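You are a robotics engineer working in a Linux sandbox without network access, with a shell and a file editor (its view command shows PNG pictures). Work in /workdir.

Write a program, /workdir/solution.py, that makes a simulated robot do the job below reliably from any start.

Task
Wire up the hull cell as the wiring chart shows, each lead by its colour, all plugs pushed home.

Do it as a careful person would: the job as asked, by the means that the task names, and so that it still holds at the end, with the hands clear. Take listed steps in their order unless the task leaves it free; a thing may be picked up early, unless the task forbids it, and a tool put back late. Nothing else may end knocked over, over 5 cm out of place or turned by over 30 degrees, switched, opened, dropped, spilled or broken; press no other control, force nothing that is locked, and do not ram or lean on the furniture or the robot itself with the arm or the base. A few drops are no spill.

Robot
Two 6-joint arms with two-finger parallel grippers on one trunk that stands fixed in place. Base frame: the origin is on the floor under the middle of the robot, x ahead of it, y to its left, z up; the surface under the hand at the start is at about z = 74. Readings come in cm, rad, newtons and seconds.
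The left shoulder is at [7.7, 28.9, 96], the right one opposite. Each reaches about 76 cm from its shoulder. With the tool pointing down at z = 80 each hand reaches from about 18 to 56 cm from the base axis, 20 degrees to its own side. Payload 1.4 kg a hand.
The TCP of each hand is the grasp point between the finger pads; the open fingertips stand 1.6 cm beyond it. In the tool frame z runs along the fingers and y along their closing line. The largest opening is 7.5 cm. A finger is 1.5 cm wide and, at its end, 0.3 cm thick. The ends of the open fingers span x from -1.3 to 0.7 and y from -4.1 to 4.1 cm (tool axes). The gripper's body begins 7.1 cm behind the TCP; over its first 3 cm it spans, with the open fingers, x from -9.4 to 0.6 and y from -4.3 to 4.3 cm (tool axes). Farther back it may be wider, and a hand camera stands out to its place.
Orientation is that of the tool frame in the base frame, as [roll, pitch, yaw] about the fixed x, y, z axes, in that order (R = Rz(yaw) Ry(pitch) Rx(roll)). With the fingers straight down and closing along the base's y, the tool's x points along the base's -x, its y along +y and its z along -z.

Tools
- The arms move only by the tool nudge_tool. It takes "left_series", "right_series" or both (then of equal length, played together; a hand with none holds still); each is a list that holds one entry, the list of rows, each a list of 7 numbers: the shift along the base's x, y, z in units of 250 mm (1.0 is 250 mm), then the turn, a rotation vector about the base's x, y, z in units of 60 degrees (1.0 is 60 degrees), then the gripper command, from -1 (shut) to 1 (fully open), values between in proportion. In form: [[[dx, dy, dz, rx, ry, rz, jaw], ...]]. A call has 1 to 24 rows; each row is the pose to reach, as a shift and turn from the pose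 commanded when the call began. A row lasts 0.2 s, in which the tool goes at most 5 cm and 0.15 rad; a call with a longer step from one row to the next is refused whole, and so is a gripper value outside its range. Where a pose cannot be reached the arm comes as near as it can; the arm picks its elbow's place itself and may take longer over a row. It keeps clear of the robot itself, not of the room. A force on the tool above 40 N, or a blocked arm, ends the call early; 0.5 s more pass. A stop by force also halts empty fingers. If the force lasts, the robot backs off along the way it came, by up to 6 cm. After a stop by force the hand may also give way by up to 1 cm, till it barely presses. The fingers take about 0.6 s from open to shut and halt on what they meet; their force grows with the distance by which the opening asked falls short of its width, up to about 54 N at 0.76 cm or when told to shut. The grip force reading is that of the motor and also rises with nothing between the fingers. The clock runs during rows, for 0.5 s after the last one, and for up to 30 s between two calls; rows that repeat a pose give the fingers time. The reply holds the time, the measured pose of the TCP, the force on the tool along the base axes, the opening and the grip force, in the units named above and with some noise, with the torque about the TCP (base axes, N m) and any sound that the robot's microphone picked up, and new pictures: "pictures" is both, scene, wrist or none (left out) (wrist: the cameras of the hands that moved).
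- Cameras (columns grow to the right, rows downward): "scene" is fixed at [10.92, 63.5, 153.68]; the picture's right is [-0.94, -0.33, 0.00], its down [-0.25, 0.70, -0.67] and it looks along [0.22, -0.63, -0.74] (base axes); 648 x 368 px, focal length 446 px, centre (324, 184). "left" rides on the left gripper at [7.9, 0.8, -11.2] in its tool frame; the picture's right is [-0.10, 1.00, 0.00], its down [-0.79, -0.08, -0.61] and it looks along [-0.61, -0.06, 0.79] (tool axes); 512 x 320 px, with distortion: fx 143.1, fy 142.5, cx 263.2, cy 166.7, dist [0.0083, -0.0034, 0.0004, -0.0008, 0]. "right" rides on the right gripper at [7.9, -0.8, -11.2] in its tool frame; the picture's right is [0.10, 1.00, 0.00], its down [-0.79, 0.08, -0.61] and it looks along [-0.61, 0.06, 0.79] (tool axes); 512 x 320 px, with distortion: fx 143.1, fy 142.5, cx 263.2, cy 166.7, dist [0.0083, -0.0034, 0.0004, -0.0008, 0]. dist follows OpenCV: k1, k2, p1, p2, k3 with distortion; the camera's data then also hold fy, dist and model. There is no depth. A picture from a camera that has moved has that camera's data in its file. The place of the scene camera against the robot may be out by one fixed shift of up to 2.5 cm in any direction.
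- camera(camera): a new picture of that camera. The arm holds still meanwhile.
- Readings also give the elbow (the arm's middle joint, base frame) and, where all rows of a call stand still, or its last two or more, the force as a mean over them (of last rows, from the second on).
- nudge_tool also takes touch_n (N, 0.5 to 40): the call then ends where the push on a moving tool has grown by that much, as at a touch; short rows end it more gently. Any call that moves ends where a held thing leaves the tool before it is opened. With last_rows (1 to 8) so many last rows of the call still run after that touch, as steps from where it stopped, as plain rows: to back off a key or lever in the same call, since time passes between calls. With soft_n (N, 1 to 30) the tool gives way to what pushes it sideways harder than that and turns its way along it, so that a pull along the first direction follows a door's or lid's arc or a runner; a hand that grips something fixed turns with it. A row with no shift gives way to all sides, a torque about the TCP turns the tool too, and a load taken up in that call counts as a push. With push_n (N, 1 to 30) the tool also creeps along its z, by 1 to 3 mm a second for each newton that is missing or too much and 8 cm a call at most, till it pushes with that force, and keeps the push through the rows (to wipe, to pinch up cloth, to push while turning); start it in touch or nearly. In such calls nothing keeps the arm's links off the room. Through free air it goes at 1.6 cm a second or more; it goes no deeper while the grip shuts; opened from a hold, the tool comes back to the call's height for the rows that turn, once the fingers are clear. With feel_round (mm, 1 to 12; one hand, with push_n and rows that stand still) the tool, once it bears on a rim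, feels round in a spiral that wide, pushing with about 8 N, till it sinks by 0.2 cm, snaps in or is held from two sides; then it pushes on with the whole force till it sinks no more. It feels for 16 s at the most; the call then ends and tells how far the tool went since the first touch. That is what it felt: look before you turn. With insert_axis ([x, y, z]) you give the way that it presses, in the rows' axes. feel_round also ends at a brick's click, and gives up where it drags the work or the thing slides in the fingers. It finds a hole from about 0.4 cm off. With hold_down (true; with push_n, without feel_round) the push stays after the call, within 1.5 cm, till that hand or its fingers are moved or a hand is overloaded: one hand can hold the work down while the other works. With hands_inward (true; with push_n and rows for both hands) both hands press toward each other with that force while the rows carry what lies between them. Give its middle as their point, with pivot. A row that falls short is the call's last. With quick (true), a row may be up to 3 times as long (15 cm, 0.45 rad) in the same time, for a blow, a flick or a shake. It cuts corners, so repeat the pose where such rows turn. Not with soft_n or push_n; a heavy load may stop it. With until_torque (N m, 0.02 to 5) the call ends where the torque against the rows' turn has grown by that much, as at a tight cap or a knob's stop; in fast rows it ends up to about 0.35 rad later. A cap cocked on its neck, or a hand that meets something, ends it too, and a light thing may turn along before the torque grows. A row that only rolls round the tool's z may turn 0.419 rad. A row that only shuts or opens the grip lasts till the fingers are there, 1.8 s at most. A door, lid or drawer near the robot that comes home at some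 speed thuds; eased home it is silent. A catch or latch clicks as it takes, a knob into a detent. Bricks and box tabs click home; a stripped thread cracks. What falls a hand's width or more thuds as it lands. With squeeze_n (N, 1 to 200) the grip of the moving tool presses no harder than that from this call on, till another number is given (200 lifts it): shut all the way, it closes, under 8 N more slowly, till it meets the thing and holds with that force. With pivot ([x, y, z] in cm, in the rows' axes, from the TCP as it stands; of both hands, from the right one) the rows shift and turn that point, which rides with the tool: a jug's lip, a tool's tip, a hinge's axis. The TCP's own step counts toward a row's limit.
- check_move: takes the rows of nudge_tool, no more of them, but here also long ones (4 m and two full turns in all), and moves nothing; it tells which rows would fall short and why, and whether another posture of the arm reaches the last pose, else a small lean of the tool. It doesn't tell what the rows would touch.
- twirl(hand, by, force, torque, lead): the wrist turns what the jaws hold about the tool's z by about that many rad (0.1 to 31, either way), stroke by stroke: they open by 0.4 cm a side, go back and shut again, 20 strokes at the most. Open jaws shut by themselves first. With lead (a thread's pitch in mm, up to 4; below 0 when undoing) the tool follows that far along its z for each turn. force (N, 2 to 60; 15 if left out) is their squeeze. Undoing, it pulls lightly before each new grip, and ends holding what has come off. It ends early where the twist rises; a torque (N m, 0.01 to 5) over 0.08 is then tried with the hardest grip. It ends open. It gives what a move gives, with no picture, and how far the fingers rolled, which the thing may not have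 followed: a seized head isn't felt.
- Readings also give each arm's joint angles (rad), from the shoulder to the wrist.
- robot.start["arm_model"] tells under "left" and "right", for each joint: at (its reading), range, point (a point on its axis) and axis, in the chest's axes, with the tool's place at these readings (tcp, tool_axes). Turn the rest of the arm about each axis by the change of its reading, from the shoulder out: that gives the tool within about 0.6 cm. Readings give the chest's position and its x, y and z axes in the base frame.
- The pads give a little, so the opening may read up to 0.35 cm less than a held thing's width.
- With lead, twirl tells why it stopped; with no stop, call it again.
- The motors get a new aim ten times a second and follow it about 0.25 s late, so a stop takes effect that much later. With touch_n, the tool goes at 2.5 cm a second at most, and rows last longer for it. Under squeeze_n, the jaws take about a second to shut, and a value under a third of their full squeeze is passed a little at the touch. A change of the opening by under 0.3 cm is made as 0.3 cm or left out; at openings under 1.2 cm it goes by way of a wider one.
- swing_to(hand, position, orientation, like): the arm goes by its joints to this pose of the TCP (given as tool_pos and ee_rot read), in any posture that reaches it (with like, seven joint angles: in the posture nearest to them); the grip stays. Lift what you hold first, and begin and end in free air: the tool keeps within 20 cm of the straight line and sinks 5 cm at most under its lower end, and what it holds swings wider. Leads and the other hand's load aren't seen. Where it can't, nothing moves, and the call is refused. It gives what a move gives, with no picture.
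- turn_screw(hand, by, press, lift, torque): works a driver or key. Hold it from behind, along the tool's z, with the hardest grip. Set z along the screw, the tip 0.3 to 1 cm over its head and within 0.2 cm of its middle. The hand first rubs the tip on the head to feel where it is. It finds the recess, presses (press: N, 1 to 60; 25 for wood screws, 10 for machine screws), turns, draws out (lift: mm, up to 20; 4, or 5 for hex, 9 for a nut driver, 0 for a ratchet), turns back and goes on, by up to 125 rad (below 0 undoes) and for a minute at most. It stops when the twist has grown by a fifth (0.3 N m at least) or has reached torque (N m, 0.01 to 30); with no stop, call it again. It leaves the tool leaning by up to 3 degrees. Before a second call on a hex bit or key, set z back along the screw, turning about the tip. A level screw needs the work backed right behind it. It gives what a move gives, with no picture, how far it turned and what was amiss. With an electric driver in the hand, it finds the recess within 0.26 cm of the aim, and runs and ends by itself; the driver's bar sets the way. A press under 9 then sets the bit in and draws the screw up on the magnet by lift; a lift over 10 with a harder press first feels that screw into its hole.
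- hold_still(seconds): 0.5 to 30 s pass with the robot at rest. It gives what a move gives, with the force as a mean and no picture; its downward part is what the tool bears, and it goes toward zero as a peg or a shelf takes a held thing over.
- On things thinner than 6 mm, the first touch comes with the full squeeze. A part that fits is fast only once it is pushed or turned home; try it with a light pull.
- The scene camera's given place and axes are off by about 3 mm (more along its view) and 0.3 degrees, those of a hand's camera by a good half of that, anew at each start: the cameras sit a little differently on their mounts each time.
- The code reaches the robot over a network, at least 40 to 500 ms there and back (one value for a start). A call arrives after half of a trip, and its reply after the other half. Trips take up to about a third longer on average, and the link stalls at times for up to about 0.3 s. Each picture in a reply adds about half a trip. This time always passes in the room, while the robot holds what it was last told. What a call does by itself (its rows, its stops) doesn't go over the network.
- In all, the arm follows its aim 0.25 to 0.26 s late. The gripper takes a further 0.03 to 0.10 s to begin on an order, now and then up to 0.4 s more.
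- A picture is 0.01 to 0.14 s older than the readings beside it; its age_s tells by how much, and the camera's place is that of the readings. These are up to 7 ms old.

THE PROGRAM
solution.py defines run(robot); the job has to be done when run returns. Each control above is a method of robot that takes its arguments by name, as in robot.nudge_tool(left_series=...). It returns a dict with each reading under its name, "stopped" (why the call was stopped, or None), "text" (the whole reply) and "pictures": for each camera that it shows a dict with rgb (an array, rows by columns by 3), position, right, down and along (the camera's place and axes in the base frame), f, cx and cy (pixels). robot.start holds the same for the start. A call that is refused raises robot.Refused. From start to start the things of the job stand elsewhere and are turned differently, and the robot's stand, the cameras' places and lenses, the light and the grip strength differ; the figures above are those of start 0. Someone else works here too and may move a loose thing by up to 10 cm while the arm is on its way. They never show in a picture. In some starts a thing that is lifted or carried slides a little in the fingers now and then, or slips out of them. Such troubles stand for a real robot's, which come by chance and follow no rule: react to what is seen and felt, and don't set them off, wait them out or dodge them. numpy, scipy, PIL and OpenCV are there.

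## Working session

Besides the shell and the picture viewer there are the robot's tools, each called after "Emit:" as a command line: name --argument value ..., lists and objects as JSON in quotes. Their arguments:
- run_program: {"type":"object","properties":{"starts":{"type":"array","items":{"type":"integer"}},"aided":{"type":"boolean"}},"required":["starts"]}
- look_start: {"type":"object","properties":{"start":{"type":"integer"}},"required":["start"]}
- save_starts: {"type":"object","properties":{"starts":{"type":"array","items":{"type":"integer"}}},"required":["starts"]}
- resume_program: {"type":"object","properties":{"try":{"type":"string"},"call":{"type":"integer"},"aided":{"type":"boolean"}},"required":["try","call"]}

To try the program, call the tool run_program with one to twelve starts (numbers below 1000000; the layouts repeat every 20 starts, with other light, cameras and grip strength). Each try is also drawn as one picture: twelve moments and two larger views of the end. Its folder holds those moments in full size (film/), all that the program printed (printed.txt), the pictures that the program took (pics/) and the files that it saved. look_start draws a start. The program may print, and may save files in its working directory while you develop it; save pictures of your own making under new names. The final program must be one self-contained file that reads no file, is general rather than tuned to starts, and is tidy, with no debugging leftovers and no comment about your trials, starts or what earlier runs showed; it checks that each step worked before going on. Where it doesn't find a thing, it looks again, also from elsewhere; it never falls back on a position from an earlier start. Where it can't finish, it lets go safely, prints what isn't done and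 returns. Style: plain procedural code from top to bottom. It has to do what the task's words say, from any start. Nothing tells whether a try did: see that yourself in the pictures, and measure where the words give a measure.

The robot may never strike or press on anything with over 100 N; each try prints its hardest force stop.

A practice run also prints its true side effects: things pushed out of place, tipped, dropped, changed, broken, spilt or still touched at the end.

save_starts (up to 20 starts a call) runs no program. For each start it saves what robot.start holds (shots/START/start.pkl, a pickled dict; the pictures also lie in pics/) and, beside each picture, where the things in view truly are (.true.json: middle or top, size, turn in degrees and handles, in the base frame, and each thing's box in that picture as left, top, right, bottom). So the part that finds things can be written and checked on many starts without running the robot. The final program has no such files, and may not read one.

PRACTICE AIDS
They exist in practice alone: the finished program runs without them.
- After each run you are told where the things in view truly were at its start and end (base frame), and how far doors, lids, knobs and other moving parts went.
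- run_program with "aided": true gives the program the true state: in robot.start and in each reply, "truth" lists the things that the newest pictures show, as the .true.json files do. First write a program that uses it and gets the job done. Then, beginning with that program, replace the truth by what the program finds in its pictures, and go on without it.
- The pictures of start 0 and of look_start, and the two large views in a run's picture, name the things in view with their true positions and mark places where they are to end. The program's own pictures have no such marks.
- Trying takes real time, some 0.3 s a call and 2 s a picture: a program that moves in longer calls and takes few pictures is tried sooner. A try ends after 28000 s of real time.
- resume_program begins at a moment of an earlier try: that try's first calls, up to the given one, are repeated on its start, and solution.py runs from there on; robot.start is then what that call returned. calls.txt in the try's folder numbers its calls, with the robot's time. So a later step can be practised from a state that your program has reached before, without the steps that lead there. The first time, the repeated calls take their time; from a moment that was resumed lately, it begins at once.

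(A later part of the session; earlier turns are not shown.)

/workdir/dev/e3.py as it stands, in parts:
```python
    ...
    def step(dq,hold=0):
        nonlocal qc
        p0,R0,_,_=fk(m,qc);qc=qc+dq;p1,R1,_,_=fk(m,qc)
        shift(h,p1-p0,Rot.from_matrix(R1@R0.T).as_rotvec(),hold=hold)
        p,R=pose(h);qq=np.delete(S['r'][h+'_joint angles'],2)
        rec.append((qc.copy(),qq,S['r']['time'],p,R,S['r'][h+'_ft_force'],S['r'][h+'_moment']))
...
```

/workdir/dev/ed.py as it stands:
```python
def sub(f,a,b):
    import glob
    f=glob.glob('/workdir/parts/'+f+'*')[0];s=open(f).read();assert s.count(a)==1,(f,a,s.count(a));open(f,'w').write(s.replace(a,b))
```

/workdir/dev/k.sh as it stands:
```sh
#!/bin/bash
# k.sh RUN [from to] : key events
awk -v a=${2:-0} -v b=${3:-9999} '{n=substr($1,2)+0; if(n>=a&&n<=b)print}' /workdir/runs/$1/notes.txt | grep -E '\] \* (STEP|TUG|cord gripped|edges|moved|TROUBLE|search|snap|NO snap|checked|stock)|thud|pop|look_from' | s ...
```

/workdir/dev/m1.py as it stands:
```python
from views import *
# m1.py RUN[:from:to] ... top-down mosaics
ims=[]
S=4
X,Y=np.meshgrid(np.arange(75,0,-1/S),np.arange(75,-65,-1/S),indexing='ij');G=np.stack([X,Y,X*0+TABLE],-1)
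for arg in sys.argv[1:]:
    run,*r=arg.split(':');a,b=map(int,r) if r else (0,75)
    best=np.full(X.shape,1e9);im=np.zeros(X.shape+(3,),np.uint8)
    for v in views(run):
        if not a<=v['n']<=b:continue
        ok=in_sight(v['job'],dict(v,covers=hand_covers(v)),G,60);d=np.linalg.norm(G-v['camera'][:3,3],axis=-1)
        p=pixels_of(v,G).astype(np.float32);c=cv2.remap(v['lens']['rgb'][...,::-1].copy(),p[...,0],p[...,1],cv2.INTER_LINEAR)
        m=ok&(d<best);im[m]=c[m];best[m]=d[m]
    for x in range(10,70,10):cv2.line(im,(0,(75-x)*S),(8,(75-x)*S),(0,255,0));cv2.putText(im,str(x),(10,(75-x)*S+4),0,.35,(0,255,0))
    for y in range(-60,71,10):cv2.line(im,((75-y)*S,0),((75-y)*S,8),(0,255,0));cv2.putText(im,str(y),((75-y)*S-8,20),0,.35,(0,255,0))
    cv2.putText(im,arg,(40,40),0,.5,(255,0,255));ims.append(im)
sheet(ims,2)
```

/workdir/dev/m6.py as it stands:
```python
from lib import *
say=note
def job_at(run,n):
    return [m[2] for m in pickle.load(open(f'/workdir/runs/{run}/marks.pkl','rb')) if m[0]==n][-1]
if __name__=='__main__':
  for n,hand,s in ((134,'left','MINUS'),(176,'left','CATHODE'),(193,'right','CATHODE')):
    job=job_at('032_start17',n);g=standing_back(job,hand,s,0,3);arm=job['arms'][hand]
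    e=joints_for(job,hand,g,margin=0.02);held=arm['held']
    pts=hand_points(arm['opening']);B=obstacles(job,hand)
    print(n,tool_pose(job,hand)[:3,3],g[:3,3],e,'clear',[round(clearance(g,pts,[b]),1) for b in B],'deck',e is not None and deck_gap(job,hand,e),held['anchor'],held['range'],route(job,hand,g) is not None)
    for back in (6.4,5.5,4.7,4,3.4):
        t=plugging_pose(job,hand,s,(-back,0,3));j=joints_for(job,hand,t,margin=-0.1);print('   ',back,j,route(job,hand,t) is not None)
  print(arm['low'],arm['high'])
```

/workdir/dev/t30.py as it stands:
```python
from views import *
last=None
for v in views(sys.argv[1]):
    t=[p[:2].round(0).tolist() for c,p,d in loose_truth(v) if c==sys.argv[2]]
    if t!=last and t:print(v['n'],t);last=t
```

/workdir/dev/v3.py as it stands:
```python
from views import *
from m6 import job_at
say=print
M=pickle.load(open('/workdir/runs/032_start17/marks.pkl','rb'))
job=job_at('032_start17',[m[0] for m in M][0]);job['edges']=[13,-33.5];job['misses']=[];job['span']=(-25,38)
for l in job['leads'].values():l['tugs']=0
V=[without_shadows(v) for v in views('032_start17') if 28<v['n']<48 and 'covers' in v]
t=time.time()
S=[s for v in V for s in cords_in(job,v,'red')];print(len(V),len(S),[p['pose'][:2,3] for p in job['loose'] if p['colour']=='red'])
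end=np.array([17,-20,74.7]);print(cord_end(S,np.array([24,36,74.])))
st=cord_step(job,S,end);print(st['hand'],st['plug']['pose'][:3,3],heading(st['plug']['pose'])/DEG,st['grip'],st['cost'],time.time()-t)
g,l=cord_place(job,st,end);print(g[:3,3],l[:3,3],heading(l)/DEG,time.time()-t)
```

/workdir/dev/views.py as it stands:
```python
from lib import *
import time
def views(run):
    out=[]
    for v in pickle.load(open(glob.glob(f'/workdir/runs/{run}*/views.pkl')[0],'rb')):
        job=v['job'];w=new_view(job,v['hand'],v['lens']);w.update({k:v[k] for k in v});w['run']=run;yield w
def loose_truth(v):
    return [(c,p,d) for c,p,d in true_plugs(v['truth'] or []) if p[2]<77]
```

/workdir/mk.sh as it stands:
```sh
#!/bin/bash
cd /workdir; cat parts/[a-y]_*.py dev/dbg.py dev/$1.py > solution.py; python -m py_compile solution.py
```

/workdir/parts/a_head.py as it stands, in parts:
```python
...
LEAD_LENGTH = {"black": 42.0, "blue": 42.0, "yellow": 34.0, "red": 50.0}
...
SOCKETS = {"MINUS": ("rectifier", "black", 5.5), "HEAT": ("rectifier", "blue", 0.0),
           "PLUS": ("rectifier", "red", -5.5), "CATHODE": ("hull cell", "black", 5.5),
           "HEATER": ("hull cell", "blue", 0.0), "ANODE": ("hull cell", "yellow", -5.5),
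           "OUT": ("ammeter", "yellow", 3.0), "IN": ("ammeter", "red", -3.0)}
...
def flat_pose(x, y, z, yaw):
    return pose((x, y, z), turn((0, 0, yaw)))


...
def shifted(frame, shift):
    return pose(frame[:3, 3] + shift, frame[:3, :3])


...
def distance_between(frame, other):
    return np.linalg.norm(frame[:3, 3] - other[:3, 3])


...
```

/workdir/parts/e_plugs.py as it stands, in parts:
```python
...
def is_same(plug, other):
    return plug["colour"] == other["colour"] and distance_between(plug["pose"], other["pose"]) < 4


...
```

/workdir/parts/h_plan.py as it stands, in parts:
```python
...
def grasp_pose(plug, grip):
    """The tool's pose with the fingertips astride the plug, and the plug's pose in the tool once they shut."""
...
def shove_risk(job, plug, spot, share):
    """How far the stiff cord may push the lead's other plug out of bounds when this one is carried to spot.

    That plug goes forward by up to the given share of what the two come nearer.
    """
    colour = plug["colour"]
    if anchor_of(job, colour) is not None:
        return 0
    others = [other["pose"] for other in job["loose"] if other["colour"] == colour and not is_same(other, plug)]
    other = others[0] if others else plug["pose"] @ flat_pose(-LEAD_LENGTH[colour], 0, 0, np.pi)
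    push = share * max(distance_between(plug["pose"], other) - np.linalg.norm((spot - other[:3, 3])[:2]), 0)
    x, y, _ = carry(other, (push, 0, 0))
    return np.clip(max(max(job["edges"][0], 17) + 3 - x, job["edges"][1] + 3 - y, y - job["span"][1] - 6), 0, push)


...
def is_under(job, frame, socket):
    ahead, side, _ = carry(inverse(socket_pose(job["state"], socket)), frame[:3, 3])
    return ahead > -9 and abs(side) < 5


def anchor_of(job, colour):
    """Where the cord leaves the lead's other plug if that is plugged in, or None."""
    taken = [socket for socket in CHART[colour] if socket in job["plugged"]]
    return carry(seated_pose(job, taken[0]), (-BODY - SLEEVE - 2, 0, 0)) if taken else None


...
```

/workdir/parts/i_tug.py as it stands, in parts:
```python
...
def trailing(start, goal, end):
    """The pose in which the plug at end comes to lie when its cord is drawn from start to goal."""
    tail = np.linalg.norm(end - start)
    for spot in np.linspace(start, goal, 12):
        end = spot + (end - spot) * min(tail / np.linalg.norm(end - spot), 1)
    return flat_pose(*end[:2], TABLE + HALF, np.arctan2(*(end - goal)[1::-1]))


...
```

```bash
cd /workdir/dev; cat > /tmp/e.py <<'E'
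from ed import sub
sub('i_tug','''    for _, frame, lying in sorted(places, key=lambda place: place[0]):
        tool = grasp_pose(frame, step["grip"])[0]
''','''    grips = [dict(step["grip"], lean=share * step["grip"]["lean"], tilt=share * step["grip"]["tilt"]) for share in (0, 0.5, 1)]
    for (_, frame, lying), grip in itertools.product(sorted(places, key=lambda place: place[0]), grips):
        tool = grasp_pose(frame, grip)[0]
''')
E
PYTHONPATH=. python /tmp/e.py; cat >> v3.py <<'E'
print(job['state'][18:])
E
python v3.py 2>&1 | tail -3; grep -n "def cord_place" -A22 ../parts/i_tug.py
```

```text
right [18.75 -8.   74.7 ] -102.00000000000001 {'skew': 0.0, 'tilt': -0.2617993877991494, 'lean': 0.5235987755982988, 'firm': False, 'back': True, 'high': 0, 'opening': 3.0, 'bite': 0.0, 'cost': 3.375} 7.417310945211635 1.5802943706512451
[ 38.94 -27.79  75.6 ] [ 27.91 -22.59  74.7 ] 156.09107496686565 1.6535334587097168
[ 41.02  19.23   0.27  44.02   0.5   -0.    47.3  -17.86   0.13]
42:def cord_place(job, step, end):
43-    """The tool's pose to which the cord is to be drawn, and where that leaves its plug."""
44-    start, colour, places = step["plug"]["pose"], step["plug"]["colour"], []
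45-    plug, anchor = dict(step["plug"], pose=trailing(start[:3, 3], start[:3, 3], end)), anchor_of(job, colour)
46-    near, right = job["edges"]
47-    for x, y in itertools.product(np.arange(max(near + 5, 24), 49, 3), np.arange(right + 6, min(job["span"][1], 33), 3)):
48-        frame = shifted(start, (x - start[0, 3], y - start[1, 3], 0))
49-        span = LEAD_LENGTH[colour] - 6 - 1.3 * np.linalg.norm(end - start[:3, 3])
50-        if anchor is None or np.linalg.norm(frame[:3, 3] - anchor) < max(span, np.linalg.norm(start[:3, 3] - anchor)):
51-            lying = trailing(start[:3, 3], frame[:3, 3], end)
52-            if distance_between(lying, plug["pose"]) > 4 and distance_between(frame, start) < 30:
53-                cost = abs(lying[0, 3] - 32) + max(right + 10 - lying[1, 3], lying[1, 3] - 33, 0) + distance_between(frame, start) / 5
54-                places.append((cost + 3 * sum(is_under(job, place, socket) for place in (frame, lying) for socket in SOCKETS), frame, lying))
55-    grips = [dict(step["grip"], lean=share * step["grip"]["lean"], tilt=share * step["grip"]["tilt"]) for share in (0, 0.5, 1)]
56-    for (_, frame, lying), grip in itertools.product(sorted(places, key=lambda place: place[0]), grips):
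57-        tool = grasp_pose(frame, grip)[0]
58-        if can_stand(job, step["hand"], [tool, lifted(tool, 7)], step["grip"]["opening"], 1.5):
59-            return tool, lying
60-    raise Trouble("there is no room to draw the cord")
61-
62-
63-def draw_cord(job, step, end):
64-    """Grip the cord, draw it to a clear place and lay it down."""
```

```bash
cd /workdir/dev; cat > /tmp/e.py <<'E'
from ed import sub
s=open('/workdir/parts/i_tug.py').read()
a=s.index('    start, colour, places = step');b=s.index('    grips = [dict(step["grip"]')
s=s[:a]+'''    start, colour, places = step["plug"]["pose"][:3, 3], step["plug"]["colour"], []
    anchor, tail, (near, right) = anchor_of(job, colour), np.linalg.norm(end - start), job["edges"]
    for x, y in itertools.product(np.arange(max(near + 5, 24), 49, 3), np.arange(right + 6, min(job["span"][1], 33), 3)):
        move = np.array([x - start[0], y - start[1], 0])
        frame, lying = shifted(step["plug"]["pose"], move), trailing(start, start + move, end)
        slack = anchor is None or np.linalg.norm(start + move - anchor) < max(
            LEAD_LENGTH[colour] - 6 - 1.3 * tail, np.linalg.norm(start - anchor))
        if slack and move @ (end - start) < 0 and np.linalg.norm(move) < 28 and np.linalg.norm(lying[:3, 3] - end) > 4:
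            cost = abs(lying[0, 3] - 32) + max(right + 10 - lying[1, 3], lying[1, 3] - 33, 0) + np.linalg.norm(move) / 5
            cost += 3 * sum(is_under(job, place, socket) for place in (frame, lying) for socket in SOCKETS)
            places.append((cost + 3 * shove_risk(job, step["plug"], start + move, 1), frame, lying))
'''+s[b:]
open('/workdir/parts/i_tug.py','w').write(s)
sub('h','''    others = [other["pose"] for other in job["loose"] if other["colour"] == colour and not is_same(other, plug)]
    other = others[0] if others else plug["pose"] @ flat_pose(-LEAD_LENGTH[colour], 0, 0, np.pi)
''','''    behind = plug["pose"] @ flat_pose(-LEAD_LENGTH[colour], 0, 0, np.pi)
    others = [other["pose"] for other in job["loose"] if other["colour"] == colour and not is_same(other, plug)]
    other = min(others, key=lambda other: distance_between(other, behind), default=behind)
''')
E
PYTHONPATH=. python /tmp/e.py; python v3.py 2>&1 | tail -2; cd ..; ./mk.sh full
```

```text
[32.94 -0.79 75.6 ] [24.29 -8.94 74.7 ] -135.90371985259367 1.740647554397583
[ 41.02  19.23   0.27  44.02   0.5   -0.    47.3  -17.86   0.13]
```

Emit:
run_program --starts '[0,1,2,4,6,7,9,14,8,12,17,19]' --aided true

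```text
start 0: the program ran to its end; ended at 800 s after 362 calls; force stops 0; side effects: hc red lead b on the floor; hc red lead a is still touched; picture: runs/035_start0/film.png
truly, at the start (base frame, cm): red lead middle [19.5, -0.8, 74.3]; red plug middle [18.5, 26.9, 74.7], turned 66.0 degrees; red plug middle [20.2, -28.5, 74.7], turned 100.0 degrees; yellow lead middle [23.6, 3.4, 74.3]; yellow plug middle [23.0, 23.1, 74.7], turned 125.0 degrees; yellow plug middle [24.3, -16.3, 74.7], turned 102.0 degrees; black lead middle [43.1, 14.0, 74.3]; black plug middle [46.4, 37.5, 74.7], turned 7.0 degrees; black plug middle [39.7, -9.4, 74.7], turned 56.0 degrees; blue lead middle [35.3, 2.8, 74.3]; blue plug middle [34.0, 26.4, 74.7], turned 97.0 degrees; blue plug middle [36.8, -20.9, 74.7], turned 95.0 degrees; ammeter middle [49.6, -18.4, 80.4], turned -106.0 degrees; rectifier middle [54.1, 21.0, 79.1], turned -87.0 degrees; hull cell middle [53.6, 1.4, 81.1], turned -91.0 degrees; green specimen middle [33.5, 46.0, 75.2], turned 58.0 degrees
truly, at the end (base frame, cm): yellow lead middle [34.8, -6.4, 76.1]; black lead middle [33.4, 15.3, 76.0]; black plug middle [44.4, 26.0, 78.2], turned 73.0 degrees; black plug middle [46.3, 7.0, 78.2], turned 96.0 degrees; blue lead middle [33.5, 11.4, 76.0]; blue plug middle [44.8, 20.5, 78.2], turned -48.0 degrees; blue plug middle [46.3, 1.5, 78.2], turned 151.0 degrees; green specimen middle [33.5, 46.0, 75.2], turned 58.0 degrees; black specimen middle [33.5, 52.0, 75.2], turned -90.0 degrees; green specimen middle [40.5, 46.0, 75.2], turned -53.0 degrees; red specimen middle [40.5, 52.0, 75.2], turned 95.0 degrees; thread guard middle [25.0, 61.5, 75.0], turned -180.0 degrees; black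 specimen middle [47.5, 46.0, 75.2], turned 21.0 degrees; red specimen middle [47.5, 52.0, 75.2], turned -16.0 degrees; loading plate middle [40.5, 67.0, 75.3], turned -90.0 degrees; ammeter middle [49.6, -18.4, 80.4], turned -106.0 degrees
[362] plugged 6 steps 8 cpu 59 ['stopped in row 5 (left hand)', "the cord isn't where it was", "the cord isn't where it was", "the cord isn't where it was"]

start 1: the program ran to its end; ended at 1167 s after 525 calls; force stops 0; side effects: none; picture: runs/035_start1/film.png
truly, at the start (base frame, cm): red lead middle [36.9, 5.2, 74.4]; red plug middle [39.9, 32.6, 74.7], turned 93.0 degrees; red plug middle [31.5, -21.9, 74.7], turned 44.0 degrees; yellow lead middle [35.9, -3.8, 74.3]; yellow plug middle [33.2, 15.7, 74.7], turned 152.0 degrees; yellow plug middle [36.3, -23.4, 74.7], turned 79.0 degrees; black lead middle [38.9, -0.6, 74.4]; black plug middle [34.7, 22.5, 74.7], turned 102.0 degrees; black plug middle [40.5, -24.3, 74.7], turned 93.0 degrees; blue lead middle [45.7, 1.5, 74.3]; blue plug middle [46.0, 25.2, 74.7], turned 94.0 degrees; blue plug middle [45.6, -22.2, 74.7], turned 92.0 degrees; ammeter middle [59.3, -23.9, 80.4], turned -111.0 degrees; rectifier middle [61.2, 17.7, 79.1], turned -84.0 degrees; green specimen middle [43.5, 41.0, 75.2], turned 58.0 degrees; hull cell middle [61.0, -3.6, 81.1], turned -88.0 degrees
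truly, at the end (base frame, cm): red lead middle [42.1, -3.4, 76.0]; red plug middle [52.5, 11.3, 78.2], turned -74.0 degrees; red plug middle [51.9, -24.3, 78.2], turned -111.0 degrees; yellow lead middle [45.8, -9.6, 77.1]; yellow plug middle [53.9, -9.3, 78.2], turned 86.0 degrees; yellow plug middle [53.9, -18.7, 78.2], turned -111.0 degrees; black lead middle [42.1, 8.3, 76.0]; black plug middle [51.4, 22.2, 78.2], turned -23.0 degrees; black plug middle [53.5, 1.7, 78.2], turned 97.0 degrees; blue lead middle [41.0, 5.2, 76.1]; blue plug middle [52.0, 16.7, 78.2], turned -60.0 degrees; blue plug middle [53.7, -3.8, 78.2], turned 103.0 degrees; thread guard middle [35.0, 56.5, 75.0], turned 180.0 degrees; green specimen middle [43.5, 41.0, 75.2], turned 58.0 degrees; black specimen middle [43.5, 47.0, 75.2], turned -90.0 degrees; green specimen middle [50.5, 41.0, 75.2], turned -53.0 degrees
[525] plugged 8 steps 22 cpu 61 ["the fingers didn't shut on t"]

start 2: the program ran to its end; ended at 1258 s after 455 calls; force stops 0; side effects: none; picture: runs/035_start2/film.png
truly, at the start (base frame, cm): red lead middle [21.0, 4.7, 74.3]; red plug middle [23.7, 32.3, 74.7], turned 58.0 degrees; red plug middle [18.1, -22.8, 74.7], turned 92.0 degrees; yellow lead middle [24.9, -0.2, 74.3]; yellow plug middle [27.5, 19.3, 74.7], turned 115.0 degrees; yellow plug middle [22.4, -19.7, 74.7], turned 92.0 degrees; black lead middle [31.0, 7.5, 74.3]; black plug middle [28.7, 31.1, 74.7], turned 77.0 degrees; black plug middle [33.2, -16.1, 74.7], turned 89.0 degrees; blue lead middle [33.9, -8.7, 74.3]; blue plug middle [33.4, 15.0, 74.7], turned 95.0 degrees; blue plug middle [34.5, -32.4, 74.7], turned 94.0 degrees; rectifier middle [49.7,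 18.3, 79.1], turned -72.0 degrees; ammeter middle [50.1, -23.2, 80.4], turned -102.0 degrees; hull cell middle [52.8, -4.9, 81.1], turned -97.0 degrees; green specimen middle [33.5, 41.0, 75.2], turned 58.0 degrees
truly, at the end (base frame, cm): red lead middle [27.7, 12.8, 76.4]; red plug middle [42.6, 10.2, 78.2], turned 107.0 degrees; red plug middle [16.0, -5.3, 74.7], turned -16.0 degrees; yellow lead middle [34.4, -11.2, 76.1]; yellow plug middle [44.9, -9.4, 78.2], turned 68.0 degrees; yellow plug middle [44.1, -18.8, 78.2], turned 110.0 degrees; black lead middle [31.8, 7.6, 75.7]; black plug middle [39.2, 20.6, 78.2], turned 81.0 degrees; black plug middle [46.3, 1.5, 78.2], turned -103.0 degrees; blue lead middle [31.3, 4.6, 75.9]; blue plug middle [40.9, 15.4, 78.2], turned 8.0 degrees; blue plug middle [45.6, -4.0, 78.2], turned -117.0 degrees; black specimen middle [33.5, 47.0, 75.2], turned -90.0 degrees; green specimen middle [33.5, 41.0, 75.2], turned 58.0 degrees; thread guard middle [25.0, 56.5, 75.0], turned 180.0 degrees; red specimen middle [40.5, 47.0, 75.2], turned 95.0 degrees
[455] plugged 7 steps 15 cpu 64 ["the cord isn't where it was"]

start 4: the program ran to its end; ended at 803 s after 365 calls; force stops 0; side effects: none; picture: runs/035_start4/film.png
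truly, at the start (base frame, cm): red lead middle [29.8, 2.4, 74.3]; red plug middle [31.4, 30.1, 74.7], turned 61.0 degrees; red plug middle [28.1, -25.2, 74.7], turned 94.0 degrees; yellow lead middle [38.3, -7.0, 74.3]; yellow plug middle [40.3, 12.6, 74.7], turned 117.0 degrees; yellow plug middle [36.5, -26.6, 74.7], turned 94.0 degrees; black lead middle [42.0, 7.0, 74.3]; black plug middle [42.2, 30.7, 74.7], turned 71.0 degrees; black plug middle [41.7, -16.7, 74.7], turned 83.0 degrees; blue lead middle [45.2, -4.1, 74.3]; blue plug middle [48.7, 19.4, 74.7], turned 86.0 degrees; blue plug middle [41.9, -27.5, 74.7], turned 84.0 degrees; hull cell middle [59.0, 0.7, 81.1], turned -88.0 degrees; ammeter middle [62.0, -17.0, 80.4], turned -81.0 degrees; rectifier middle [62.8, 22.4, 79.1], turned -81.0 degrees; green specimen middle [43.5, 46.0, 75.2], turned 58.0 degrees
truly, at the end (base frame, cm): red lead middle [43.8, -4.2, 76.2]; red plug middle [54.5, 15.5, 78.2], turned -92.0 degrees; red plug middle [55.8, -21.1, 78.2], turned 150.0 degrees; yellow lead middle [43.6, -9.2, 76.1]; yellow plug middle [51.9, -5.0, 78.2], turned -65.0 degrees; yellow plug middle [54.8, -15.2, 78.2], turned 114.0 degrees; black lead middle [40.4, 15.0, 75.9]; black plug middle [52.8, 26.4, 78.2], turned -35.0 degrees; black plug middle [51.5, 5.9, 78.2], turned -146.0 degrees; blue lead middle [40.9, 10.8, 75.8]; blue plug middle [53.7, 21.0, 78.2], turned -25.0 degrees; blue plug middle [51.8, 0.4, 78.2], turned 108.0 degrees; green specimen middle [43.5, 46.0, 75.2], turned 58.0 degrees; black specimen middle [43.5, 52.0, 75.2], turned -90.0 degrees; thread guard middle [35.0, 61.5, 75.0], turned 180.0 degrees; green specimen middle [50.5, 46.0, 75.2], turned -53.0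 degrees
[365] plugged 8 steps 10 cpu 33 []

start 6: the program ran to its end; ended at 800 s after 363 calls; force stops 0; side effects: none; picture: runs/035_start6/film.png
truly, at the start (base frame, cm): red lead middle [27.2, -9.8, 74.3]; red plug middle [28.2, 17.9, 74.7], turned 62.0 degrees; red plug middle [26.1, -37.5, 74.7], turned 96.0 degrees; yellow lead middle [31.2, -8.0, 74.3]; yellow plug middle [31.6, 11.7, 74.7], turned 122.0 degrees; yellow plug middle [31.0, -27.7, 74.7], turned 99.0 degrees; black lead middle [37.0, 1.2, 74.3]; black plug middle [35.2, 24.8, 74.7], turned 76.0 degrees; black plug middle [38.5, -22.5, 74.7], turned 87.0 degrees; blue lead middle [44.5, -13.6, 74.3]; blue plug middle [43.5, 10.1, 74.7], turned 97.0 degrees; blue plug middle [45.7, -37.3, 74.7], turned 95.0 degrees; ammeter middle [58.8, -27.6, 80.4], turned -81.0 degrees; rectifier middle [57.1, 11.4, 79.1], turned -80.0 degrees; hull cell middle [59.1, -10.0, 81.1], turned -86.0 degrees; green specimen middle [38.5, 36.0, 75.2], turned 58.0 degrees
truly, at the end (base frame, cm): red lead middle [39.5, -15.8, 75.9]; red plug middle [48.8, 4.3, 78.2], turned 38.0 degrees; red plug middle [52.6, -31.7, 78.2], turned 99.0 degrees; yellow lead middle [41.5, -21.0, 76.1]; yellow plug middle [52.2, -16.0, 78.2], turned -7.0 degrees; yellow plug middle [51.7, -25.7, 78.2], turned 113.0 degrees; black lead middle [37.6, 2.7, 76.1]; black plug middle [47.0, 15.2, 78.2], turned 78.0 degrees; black plug middle [51.4, -5.0, 78.2], turned 113.0 degrees; blue lead middle [38.1, -1.6, 75.8]; blue plug middle [47.9, 9.8, 78.2], turned 79.0 degrees; blue plug middle [51.8, -10.5, 78.2], turned 101.0 degrees; thread guard middle [30.0, 51.5, 75.0], turned 180.0 degrees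; black specimen middle [38.5, 42.0, 75.2], turned -90.0 degrees; green specimen middle [38.5, 36.0, 75.2], turned 58.0 degrees; red specimen middle [45.5, 42.0, 75.2], turned 95.0 degrees
[363] plugged 8 steps 10 cpu 37 ["the fingers didn't shut on t"]

start 7: the program ran to its end; ended at 902 s after 375 calls; force stops 0; side effects: none; picture: runs/035_start7/film.png
truly, at the start (base frame, cm): red lead middle [32.6, 7.1, 74.3]; red plug middle [36.4, 34.5, 74.7], turned 69.0 degrees; red plug middle [28.9, -20.4, 74.7], turned 88.0 degrees; yellow lead middle [35.4, -5.0, 74.3]; yellow plug middle [37.6, 14.5, 74.7], turned 102.0 degrees; yellow plug middle [35.0, -24.6, 74.7], turned 93.0 degrees; black lead middle [46.2, -3.1, 74.4]; black plug middle [51.2, 20.1, 74.7], turned -96.0 degrees; black plug middle [42.0, -26.4, 74.7], turned 72.0 degrees; blue lead middle [49.9, 6.8, 74.3]; blue plug middle [50.5, 30.5, 74.7], turned 82.0 degrees; blue plug middle [49.1, -16.9, 74.7], turned 99.0 degrees; ammeter middle [59.7, -17.7, 80.4], turned -95.0 degrees; rectifier middle [62.0, 21.0, 79.1], turned -87.0 degrees; hull cell middle [61.3, -0.5, 81.1], turned -88.0 degrees; green specimen middle [43.5, 46.0, 75.2], turned 58.0 degrees
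truly, at the end (base frame, cm): red lead middle [41.0, -2.4, 75.8]; red plug middle [53.0, 15.1, 78.2], turned -49.0 degrees; red plug middle [52.7, -20.0, 78.2], turned -161.0 degrees; yellow lead middle [43.3, -9.0, 76.2]; yellow plug middle [54.3, -6.2, 78.2], turned 79.0 degrees; yellow plug middle [53.3, -14.1, 78.2], turned 90.0 degrees; black lead middle [41.5, 14.2, 76.3]; black plug middle [52.5, 26.1, 78.2], turned -87.0 degrees; black plug middle [53.9, 4.8, 78.2], turned -88.0 degrees; blue lead middle [41.7, 9.9, 76.0]; blue plug middle [52.7, 20.6, 78.2], turned 71.0 degrees; blue plug middle [54.1, -0.7, 78.2], turned 115.0 degrees; green specimen middle [43.5, 46.0, 75.2], turned 58.0 degrees; black specimen middle [43.5, 52.0, 75.2], turned -90.0 degrees; thread guard middle [35.0, 61.5, 75.0], turned 180.0 degrees; green specimen middle [50.5, 46.0, 75.2], turned -53.0 degrees
[375] plugged 8 steps 12 cpu 36 []

start 9: the program ran to its end; ended at 1219 s after 573 calls; force stops 0; side effects: none; picture: runs/035_start9/film.png
truly, at the start (base frame, cm): red lead middle [30.7, 1.0, 74.3]; red plug middle [33.7, 28.5, 74.7], turned 58.0 degrees; red plug middle [27.5, -26.5, 74.7], turned 91.0 degrees; yellow lead middle [35.2, -16.4, 74.3]; yellow plug middle [33.7, 3.2, 74.7], turned 128.0 degrees; yellow plug middle [37.0, -36.1, 74.7], turned 104.0 degrees; black lead middle [42.2, -5.2, 74.3]; black plug middle [41.4, 18.5, 74.7], turned 73.0 degrees; black plug middle [42.8, -28.9, 74.7], turned 85.0 degrees; blue lead middle [48.6, -10.0, 74.3]; blue plug middle [48.5, 13.7, 74.7], turned 94.0 degrees; blue plug middle [48.9, -33.7, 74.7], turned 93.0 degrees; hull cell middle [61.3, -8.7, 81.1], turned -89.0 degrees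; rectifier middle [60.6, 12.5, 79.1], turned -89.0 degrees; ammeter middle [62.9, -28.5, 80.4], turned -105.0 degrees; green specimen middle [43.5, 36.0, 75.2], turned 58.0 degrees
truly, at the end (base frame, cm): red lead middle [40.0, -17.5, 75.8]; red plug middle [50.1, -0.1, 78.2], turned 114.0 degrees; red plug middle [55.5, -29.6, 78.2], turned 142.0 degrees; yellow lead middle [45.3, -19.0, 76.2]; yellow plug middle [54.5, -15.4, 78.2], turned -61.0 degrees; yellow plug middle [57.1, -23.9, 78.2], turned -166.0 degrees; black lead middle [39.4, -4.7, 76.5]; black plug middle [44.3, 9.2, 78.2], turned 100.0 degrees; black plug middle [53.8, -4.5, 78.2], turned -120.0 degrees; blue lead middle [38.9, -5.9, 76.3]; blue plug middle [47.3, 4.6, 78.2], turned -59.0 degrees; blue plug middle [54.1, -9.9, 78.2], turned -177.0 degrees; thread guard middle [35.0, 51.5, 75.0], turned 180.0 degrees; black specimen middle [43.5, 42.0, 75.2], turned -90.0 degrees; green specimen middle [43.5, 36.0, 75.2], turned 58.0 degrees; red specimen middle [50.5, 42.0, 75.2], turned 95.0 degrees
[573] plugged 8 steps 20 cpu 60 ["the hand didn't get there", "the fingers didn't shut on t", "the fingers didn't shut on t", "the fingers didn't shut on t", "the fingers didn't shut on t", "the fingers didn't shut on t", "the fingers didn't shut on t", "the fingers didn't shut on t"]

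start 14: the program ran to its end; ended at 730 s after 326 calls; force stops 0; side effects: none; picture: runs/035_start14/film.png
truly, at the start (base frame, cm): red lead middle [25.4, 23.2, 74.3]; red plug middle [23.4, 50.9, 74.7], turned 68.0 degrees; red plug middle [27.2, -4.4, 74.7], turned 102.0 degrees; yellow lead middle [31.0, 7.0, 74.3]; yellow plug middle [30.6, 26.7, 74.7], turned 124.0 degrees; yellow plug middle [31.6, -12.7, 74.7], turned 101.0 degrees; black lead middle [33.5, 13.2, 74.3]; black plug middle [30.7, 36.7, 74.7], turned 78.0 degrees; black plug middle [36.1, -10.4, 74.7], turned 90.0 degrees; blue lead middle [38.1, 17.3, 74.3]; blue plug middle [35.3, 40.8, 74.7], turned 101.0 degrees; blue plug middle [41.0, -6.3, 74.7], turned 99.0 degrees; rectifier middle [55.3, 31.3, 79.1], turned -89.0 degrees; ammeter middle [55.5, -7.2, 80.4], turned -98.0 degrees; hull cell middle [54.8, 11.3, 81.1], turned -88.0 degrees; green specimen middle [38.5, 56.0, 75.2], turned 58.0 degrees
truly, at the end (base frame, cm): red lead middle [35.3, 8.1, 75.9]; red plug middle [46.0, 25.7, 78.2], turned 90.0 degrees; red plug middle [48.4, -9.2, 78.2], turned -107.0 degrees; yellow lead middle [37.9, 1.8, 76.2]; yellow plug middle [47.6, 5.5, 78.2], turned -34.0 degrees; yellow plug middle [49.2, -3.3, 78.2], turned 131.0 degrees; black lead middle [34.8, 25.5, 76.1]; black plug middle [45.9, 36.7, 78.2], turned 66.0 degrees; black plug middle [47.3, 16.5, 78.2], turned 158.0 degrees; blue lead middle [35.0, 21.1, 75.9]; blue plug middle [45.9, 31.2, 78.2], turned 8.0 degrees; blue plug middle [47.5, 11.0, 78.2], turned -134.0 degrees; green specimen middle [38.5, 56.0, 75.2], turned 58.0 degrees; black specimen middle [38.5, 62.0, 75.2], turned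 -90.0 degrees; green specimen middle [45.5, 56.0, 75.2], turned -53.0 degrees; red specimen middle [45.5, 62.0, 75.2], turned 95.0 degrees
[326] plugged 8 steps 9 cpu 32 []

start 8: the program ran to its end; ended at 916 s after 399 calls; force stops 0; side effects: none; picture: runs/035_start8/film.png
truly, at the start (base frame, cm): red lead middle [23.3, 9.3, 74.3]; red plug middle [22.0, 36.9, 74.7], turned 84.0 degrees; red plug middle [24.3, -18.4, 74.7], turned 99.0 degrees; yellow lead middle [26.7, 14.2, 74.3]; yellow plug middle [31.8, 33.2, 74.7], turned 102.0 degrees; yellow plug middle [19.6, -4.1, 74.7], turned -116.0 degrees; black lead middle [35.7, 21.5, 74.3]; black plug middle [32.0, 44.9, 74.7], turned 77.0 degrees; black plug middle [39.1, -2.0, 74.7], turned 92.0 degrees; blue lead middle [42.6, 10.4, 74.3]; blue plug middle [40.5, 34.0, 74.7], turned 99.0 degrees; blue plug middle [44.9, -13.2, 74.7], turned 98.0 degrees; ammeter middle [54.2, -7.2, 80.4], turned -95.0 degrees; hull cell middle [53.6, 10.4, 81.1], turned -98.0 degrees; rectifier middle [55.4, 31.1, 79.1], turned -93.0 degrees
truly, at the end (base frame, cm): red lead middle [34.9, 8.3, 76.0]; red plug middle [45.9, 26.1, 78.2], turned -75.0 degrees; red plug middle [47.2, -9.6, 78.2], turned 107.0 degrees; yellow lead middle [36.3, 2.2, 76.1]; yellow plug middle [45.5, 6.0, 78.2], turned 75.0 degrees; yellow plug middle [47.7, -3.6, 78.2], turned 96.0 degrees; black lead middle [34.8, 27.0, 76.1]; black plug middle [46.4, 37.1, 78.2], turned 49.0 degrees; black plug middle [47.1, 16.9, 78.2], turned -180.0 degrees; blue lead middle [34.6, 23.0, 75.9]; blue plug middle [46.1, 31.6, 78.2], turned -77.0 degrees; blue plug middle [46.3, 11.5, 78.2], turned 87.0 degrees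; green specimen middle [38.5, 56.0, 75.2], turned 58.0 degrees; black specimen middle [38.5, 62.0, 75.2], turned -90.0 degrees; green specimen middle [45.5, 56.0, 75.2], turned -53.0 degrees; red specimen middle [45.5, 62.0, 75.2], turned 95.0 degrees
[399] plugged 8 steps 12 cpu 46 []

start 12: the program ran to its end; ended at 838 s after 370 calls; force stops 0; side effects: none; picture: runs/035_start12/film.png
truly, at the start (base frame, cm): red lead middle [22.9, 1.3, 74.3]; red plug middle [23.8, 29.0, 74.7], turned 62.0 degrees; red plug middle [21.8, -26.3, 74.7], turned 96.0 degrees; yellow lead middle [30.9, -4.6, 74.3]; yellow plug middle [29.3, 15.0, 74.7], turned 128.0 degrees; yellow plug middle [32.8, -24.3, 74.7], turned 105.0 degrees; black lead middle [42.0, 1.5, 74.4]; black plug middle [47.3, 24.6, 74.7], turned -38.0 degrees; black plug middle [38.1, -21.9, 74.7], turned 75.0 degrees; blue lead middle [45.7, 8.1, 74.3]; blue plug middle [46.6, 30.8, 74.7], turned 35.0 degrees; blue plug middle [45.5, -14.7, 74.7], turned 42.0 degrees; ammeter middle [56.5, -25.6, 80.4], turned -122.0 degrees; hull cell middle [56.5, -4.3, 81.1], turned -88.0 degrees; rectifier middle [59.0, 16.6, 79.1], turned -86.0 degrees; green specimen middle [38.5, 41.0, 75.2], turned 58.0 degrees
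truly, at the end (base frame, cm): red lead middle [37.5, -5.5, 75.9]; red plug middle [50.2, 10.4, 78.2], turned 79.0 degrees; red plug middle [49.1, -24.6, 78.2], turned 167.0 degrees; yellow lead middle [40.6, -13.5, 76.2]; yellow plug middle [49.4, -10.1, 78.2], turned 14.0 degrees; yellow plug middle [52.3, -19.5, 78.2], turned -128.0 degrees; black lead middle [37.6, 9.5, 75.9]; black plug middle [49.4, 21.4, 78.2], turned -67.0 degrees; black plug middle [49.0, 0.9, 78.2], turned -115.0 degrees; blue lead middle [37.8, 6.6, 76.0]; blue plug middle [49.7, 15.9, 78.2], turned -66.0 degrees; blue plug middle [49.2, -4.6, 78.2], turned 105.0 degrees; black specimen middle [38.5, 47.0, 75.2], turned -90.0 degrees; green specimen middle [38.5, 41.0, 75.2], turned 58.0 degrees; thread guard middle [30.0, 56.5, 75.0], turned 180.0 degrees; red specimen middle [45.5, 47.0, 75.2], turned 95.0 degrees
[370] plugged 8 steps 10 cpu 34 []

start 17: the program ran to its end; ended at 1037 s after 465 calls; force stops 0; side effects: none; picture: runs/035_start17/film.png
truly, at the start (base frame, cm): red lead middle [21.5, 8.4, 74.3]; red plug middle [25.0, 35.9, 74.7], turned 56.0 degrees; red plug middle [17.8, -19.0, 74.7], turned 90.0 degrees; yellow lead middle [24.1, -2.0, 74.3]; yellow plug middle [25.8, 17.6, 74.7], turned 118.0 degrees; yellow plug middle [22.6, -21.7, 74.7], turned 95.0 degrees; black lead middle [30.8, 14.1, 74.3]; black plug middle [29.2, 37.7, 74.7], turned 75.0 degrees; black plug middle [32.3, -9.6, 74.7], turned 87.0 degrees; blue lead middle [35.6, -0.1, 74.3]; blue plug middle [36.5, 23.6, 74.7], turned 92.0 degrees; blue plug middle [34.8, -23.7, 74.7], turned 90.0 degrees; rectifier middle [49.1, 21.9, 79.1], turned -74.0 degrees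; ammeter middle [53.3, -16.6, 80.4], turned -82.0 degrees; hull cell middle [50.5, 1.0, 81.1], turned -90.0 degrees; green specimen middle [33.5, 46.0, 75.2], turned 58.0 degrees
truly, at the end (base frame, cm): red lead middle [20.3, 5.4, 74.9]; red plug middle [41.7, 14.0, 78.2], turned -49.0 degrees; red plug middle [16.6, -16.2, 74.7], turned -176.0 degrees; yellow lead middle [34.3, -10.1, 76.1]; yellow plug middle [43.2, -4.5, 78.2], turned 78.0 degrees; yellow plug middle [46.1, -14.6, 78.2], turned 117.0 degrees; black lead middle [29.3, 14.1, 77.4]; black plug middle [43.2, 6.5, 78.2], turned -71.0 degrees; black plug middle [38.7, 24.6, 78.2], turned 111.0 degrees; blue lead middle [29.6, 9.0, 76.0]; blue plug middle [40.2, 19.3, 78.2], turned 101.0 degrees; blue plug middle [43.2, 1.0, 78.2], turned 93.0 degrees; green specimen middle [33.5, 46.0, 75.2], turned 58.0 degrees; black specimen middle [33.5, 52.0, 75.2], turned -90.0 degrees; green specimen middle [40.5, 46.0, 75.2], turned -53.0 degrees; red specimen middle [40.5, 52.0, 75.2], turned 95.0 degrees
[465] plugged 7 steps 17 cpu 58 ["this hand can't take the plu", 'there is no clear way', 'there is no clear way']

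start 19: the program ran to its end; ended at 892 s after 350 calls; force stops 0; side effects: none; picture: runs/035_start19/film.png
truly, at the start (base frame, cm): red lead middle [28.5, 8.5, 74.3]; red plug middle [31.9, 36.0, 74.7], turned 31.0 degrees; red plug middle [25.5, -19.0, 74.7], turned 89.0 degrees; yellow lead middle [31.4, -0.8, 74.3]; yellow plug middle [31.9, 18.9, 74.7], turned 102.0 degrees; yellow plug middle [32.5, -20.4, 74.7], turned 107.0 degrees; black lead middle [43.2, 18.9, 74.4]; black plug middle [45.6, 40.9, 74.7], turned 141.0 degrees; black plug middle [32.5, -1.6, 74.7], turned -28.0 degrees; blue lead middle [40.8, 7.6, 74.3]; blue plug middle [41.5, 31.2, 74.7], turned 92.0 degrees; blue plug middle [40.1, -15.8, 74.7], turned -147.0 degrees; rectifier middle [57.2, 26.3, 79.1], turned -88.0 degrees; ammeter middle [52.2, -10.6, 80.4], turned -81.0 degrees; hull cell middle [53.4, 6.7, 81.1], turned -88.0 degrees; green specimen middle [38.5, 51.0, 75.2], turned 58.0 degrees
truly, at the end (base frame, cm): red lead middle [35.4, 2.1, 76.3]; red plug middle [48.1, 20.4, 78.2], turned -32.0 degrees; red plug middle [45.9, -14.5, 78.2], turned 104.0 degrees; yellow lead middle [35.3, -3.7, 76.1]; yellow plug middle [46.3, 1.0, 78.2], turned 74.0 degrees; yellow plug middle [45.0, -8.6, 78.2], turned 116.0 degrees; black lead middle [36.6, 18.3, 75.9]; black plug middle [47.6, 31.4, 78.2], turned 80.0 degrees; black plug middle [46.0, 11.9, 78.2], turned 102.0 degrees; blue lead middle [40.4, 14.0, 75.7]; blue plug middle [47.9, 25.9, 78.2], turned -88.0 degrees; blue plug middle [46.1, 6.4, 78.2], turned 93.0 degrees; green specimen middle [38.5, 51.0, 75.2], turned 58.0 degrees; black specimen middle [38.5, 57.0, 75.2],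 turned -90.0 degrees; green specimen middle [45.5, 51.0, 75.2], turned -53.0 degrees; thread guard middle [30.0, 66.5, 75.0], turned 180.0 degrees
[350] plugged 8 steps 10 cpu 34 ["the fingers didn't shut on t"]
```

```bash
cd /workdir/dev; grep -h "\* edges" ../runs/035_*/notes.txt | tr '\n' ' ' | sed 's/np.float64//g'; echo; for r in 0 2 17; do echo == $r; ./k.sh 035_start$r | grep -v -E "search|snap True" | awk '/STEP/{if(p)prev=p; p=$0; if($3" "$7==last){next}; last=$3" "$7} {print}' | cut -c1-110| tail -24; done
```

```text
[34] * edges [(16.0), (-32.5)] [34] * edges [(24.0), (-38.0)] [34] * edges [(19.0), (-38.5)] [34] * edges [(19.0), (-22.5)] [34] * edges [(16.0), (-33.5)] [34] * edges [(19.0), (-28.0)] [34] * edges [(15.5), (-38.0)] [34] * edges [(25.0), (-33.0)] [34] * edges [(18.0), (-44.0)] [34] * edges [(22.5), (-33.0)] [34] * edges [(17.5), (-23.0)] [34] * edges [(25.0), (-43.5)] 
== 0
[176] STEP yellow [22.54 23.04] 92 right ANODE [0, 46, 0] cost 0.00 share 0.96 r 23
[181] STEP yellow [22.21 23.3 ] 91 right ANODE [0, 46, 0] clutter 1 cost 5.00 share 0.94 r 19
[195] moved hull cell 0.70 [-0.09 -0.04 -0.03]
[217] STEP yellow [ 22.26 -26.05] -85 left OUT [-12, 46, 0] clutter 0.35 cost 2.00 share 0.90 r 28
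[222] STEP yellow [ 22.4 -25.99] -84 left OUT [-12, 46, 0] clutter 0.16 cost 1.02 share 0.96 r 19
[230] TROUBLE stopped in row 5 (left hand): the held thing left the tool; the commanded pose is now the measur
[236] STEP yellow [ 21.87 -27.58] -96 left OUT [-25, 46, 0] cost 2.00 share 1.02 r 22
[248] l 3 [23.12, -26.16, 76.82] F [-1.7, 5.4, 1.9] gap 1.28 54.80 thud, thud
[253] moved ammeter 0.70 [-0.16 0.11 0.02]
[277] TUG red [17.55 27.37 74.73] 0 None
[279] TUG red [17.55 27.37 74.73] 0 None
[281] TUG red [17.55 27.37 74.73] 0 None
[284] TUG red [17.55 27.37 74.73] 0 None
[286] TUG red [17.55 27.37 74.73] 0 None
[288] TUG red [17.55 27.37 74.73] 0 None
[288] STEP red [ 20.15 -27.96] -89 right shift [40, -30, 0] high clutter 0.30 cost 9.65 share 0.90 r 18
[321] TUG red [51.28 54.83 74.7 ] 1 ('left', array([41.5 , 52.75]), np.float64(4.571779092152914))
[324] TROUBLE the cord isn't where it was
[330] TUG red [51.28 54.83 74.7 ] 1 ('left', array([41.5 , 52.75]), np.float64(6.071779092152914))
[333] TROUBLE the cord isn't where it was
[341] TUG red [46. 28. 74.7] 0 None
[343] TUG red [46. 28. 74.7] 0 None
[352] TUG red [42.58 62.28 74.7 ] 2 ('left', array([39. , 52.5]), np.float64(6.499498506523391))
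[355] TROUBLE the cord isn't where it was
== 2
[156] STEP black [ 33.42 -18.45] -62 left CATHODE [0, 46, 0] cost 0.00 share 0.97 r 24
[161] STEP black [ 33.42 -18.61] -63 left CATHODE [0, 46, 0] cost 0.00 share 0.97 r 19
[187] STEP yellow [24.07 24.99] 83 right ANODE [0, 46, 0] cost 0.00 share 1.00 r 18
[206] moved hull cell 0.70 [-0.02 -0.01 -0.04]
[230] TUG yellow [ 18.74 -23.33 74.65] 46 ('left', array([ 20.75, -10.25]), np.float64(5.159768968611737))
[234] TROUBLE the cord isn't where it was
[237] TUG yellow [ 18.77 -23.22 74.64] 55 ('right', array([ 20.75, -10.25]), np.float64(5.123742935686798))
[245] cord gripped 0.19 [32.82 0.76] [25.36 -9.73]
[255] STEP yellow [21.43 -8.36] -111 left OUT [0, 46, 0] cost 1.07 share 0.95 r 23
[273] moved ammeter 0.70 [-0.04 0.05 0.01]
[299] TUG red [ 16.61 -23.27 74.66] 12 ('left', array([18.25, -2. ]), np.float64(10.612015480515783))
[306] cord gripped 0.00 [36.09 1.29] [ 21.52 -14.72]
[322] TUG red [ 16.98 -22.53 74.77] 41 ('left', array([19.25, 1. ]), np.float64(10.380462674674149))
[330] cord gripped 0.00 [33.09 7.29] [ 20.68 -13.18]
[342] TUG red [ 16.88 -22.74 74.65] 25 None
[345] TUG red [ 16.88 -22.74 74.65] 46 ('left', array([19.25, 0.75]), np.float64(10.368103968623082))
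[354] cord gripped 0.00 [33.09 7.29] [ 20.68 -13.15]
[364] STEP red [22.88 32.35] 79 right PLUS [12, 46, 0] cost 5.06 share 0.85 r 33
[400] TUG red [ 16.4 -24.95 74.67] 9 ('left', array([20. , 1.25]), np.float64(9.190967755082372))
[407] cord gripped 0.24 [26.86 6.9 ] [ 18.26 -17.84]
[419] TUG red [ 17.05 -21.24 74.61] 21 ('left', array([20.75, 5. ]), np.float64(9.242719038124031))
[426] cord gripped 0.22 [26.8 12.78] [ 19.2 -12.22]
[438] TUG red [ 15.95 -13.62 74.67] 17 ('left', array([20.5, 12. ]), np.float64(9.048700381182321))
[444] cord gripped 0.22 [26.8 18.78] [18.36 -5.22]
== 17
[143] TROUBLE there is no clear way
[149] STEP black [28.04 37.8 ] 92 left MINUS [0, 46, 0] cost 1.50 share 0.98 r 20
[151] STEP black [28.27 37.33] 91 left MINUS [0, 46, 0] cost 1.50 share 0.98 r 20
[158] TROUBLE there is no clear way
[197] STEP black [ 33.49 -17.52] -30 left MINUS [-12, 46, 0] cost 3.23 share 0.96 r 27
[225] STEP yellow [23.84 26.93] 84 right ANODE [25, 46, 0] clutter 0.41 cost 3.07 share 0.87 r 23
[230] STEP yellow [23.87 27. ] 67 right ANODE [25, 46, 0] clutter 1 cost 6.00 share 0.58 r 17
[259] STEP yellow [ 19.33 -23.48] -76 right shift [0, -15, -15] clutter 0.01 cost 6.44 share 0.88 r 26
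[261] STEP yellow [ 18.95 -23.4 ] -76 right shift [0, -30, -15] clutter 0.01 cost 5.82 share 0.96 r 22
[274] STEP yellow [ 23.68 -21.74] -63 left OUT [-25, 46, 0] cost 2.78 share 1.02 r 24
[311] TUG red [ 16.44 -19.85 74.75] 7 ('left', array([18.75, 3.75]), np.float64(11.27846777547773))
[319] cord gripped 0.00 [32.91 8.21] [ 20.02 -11.36]
[330] TUG red [ 17.27 -19.32 74.67] 43 ('left', array([18.25, 1. ]), np.float64(10.281891368372364))
[337] cord gripped 0.00 [33.09 8.79] [21.56 -8.62]
[353] TUG red [ 17.06 -19.39 74.67] 34 ('left', array([19., 4.]), np.float64(10.324982907834727))
[359] cord gripped 0.00 [33.15 11.76] [21.03 -8.78]
[371] STEP red [24.07 36.3 ] 82 left PLUS [0, 46, 0] cost 4.40 share 0.95 r 25
[374] STEP red [24.43 35.89] 83 left PLUS [0, 46, 0] clutter 0.20 cost 1.01 share 0.95 r 20
[407] TUG red [ 17.07 -22.89 74.65] 4 ('left', array([18.75, 3.5 ]), np.float64(12.19069627500334))
[415] cord gripped 0.00 [26.78 14.3 ] [ 19.42 -11. ]
[427] TUG red [ 17.1 -23.23 74.73] 12 ('left', array([20.75, 5. ]), np.float64(9.86340185115951))
[434] cord gripped 0.24 [23.97 8.48] [ 17.83 -19.24]
[447] TUG red [ 16.37 -21.11 74.65] 10 ('left', array([21.5 , 9.75]), np.float64(11.29001603490954))
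[454] cord gripped 0.28 [23.97 14.48] [ 17.33 -16.16]
```

```bash
cd /workdir/dev; python m1.py 035_start0:28:50 035_start0:274:292 035_start2:28:50 035_start2:292:303 035_start17:28:50 035_start17:304:315; for r in 0 2 17; do python t30.py 035_start$r red | cut -c1-200 | head -14; done
```

```text
3 [[19.0, 27.0], [20.0, -28.0]]
181 [[19.0, 27.0]]
217 [[19.0, 27.0], [20.0, -28.0]]
253 [[6.0, 10.0], [28.0, 52.0]]
292 [[6.0, 10.0]]
3 [[24.0, 32.0], [18.0, -23.0]]
56 [[24.0, 32.0]]
79 [[24.0, 32.0], [18.0, -23.0]]
193 [[24.0, 32.0]]
226 [[24.0, 32.0], [18.0, -23.0]]
345 [[24.0, 32.0]]
364 [[24.0, 32.0], [18.0, -23.0]]
370 [[24.0, 32.0]]
387 [[39.0, 9.0]]
398 [[18.0, -25.0]]
414 [[18.0, -22.0]]
433 [[17.0, -14.0]]
451 [[16.0, -5.0]]
3 [[25.0, 36.0], [18.0, -19.0]]
386 [[18.0, -23.0]]
389 [[38.0, 13.0], [18.0, -23.0]]
405 [[18.0, -23.0]]
441 [[17.0, -21.0]]
461 [[17.0, -16.0]]
```

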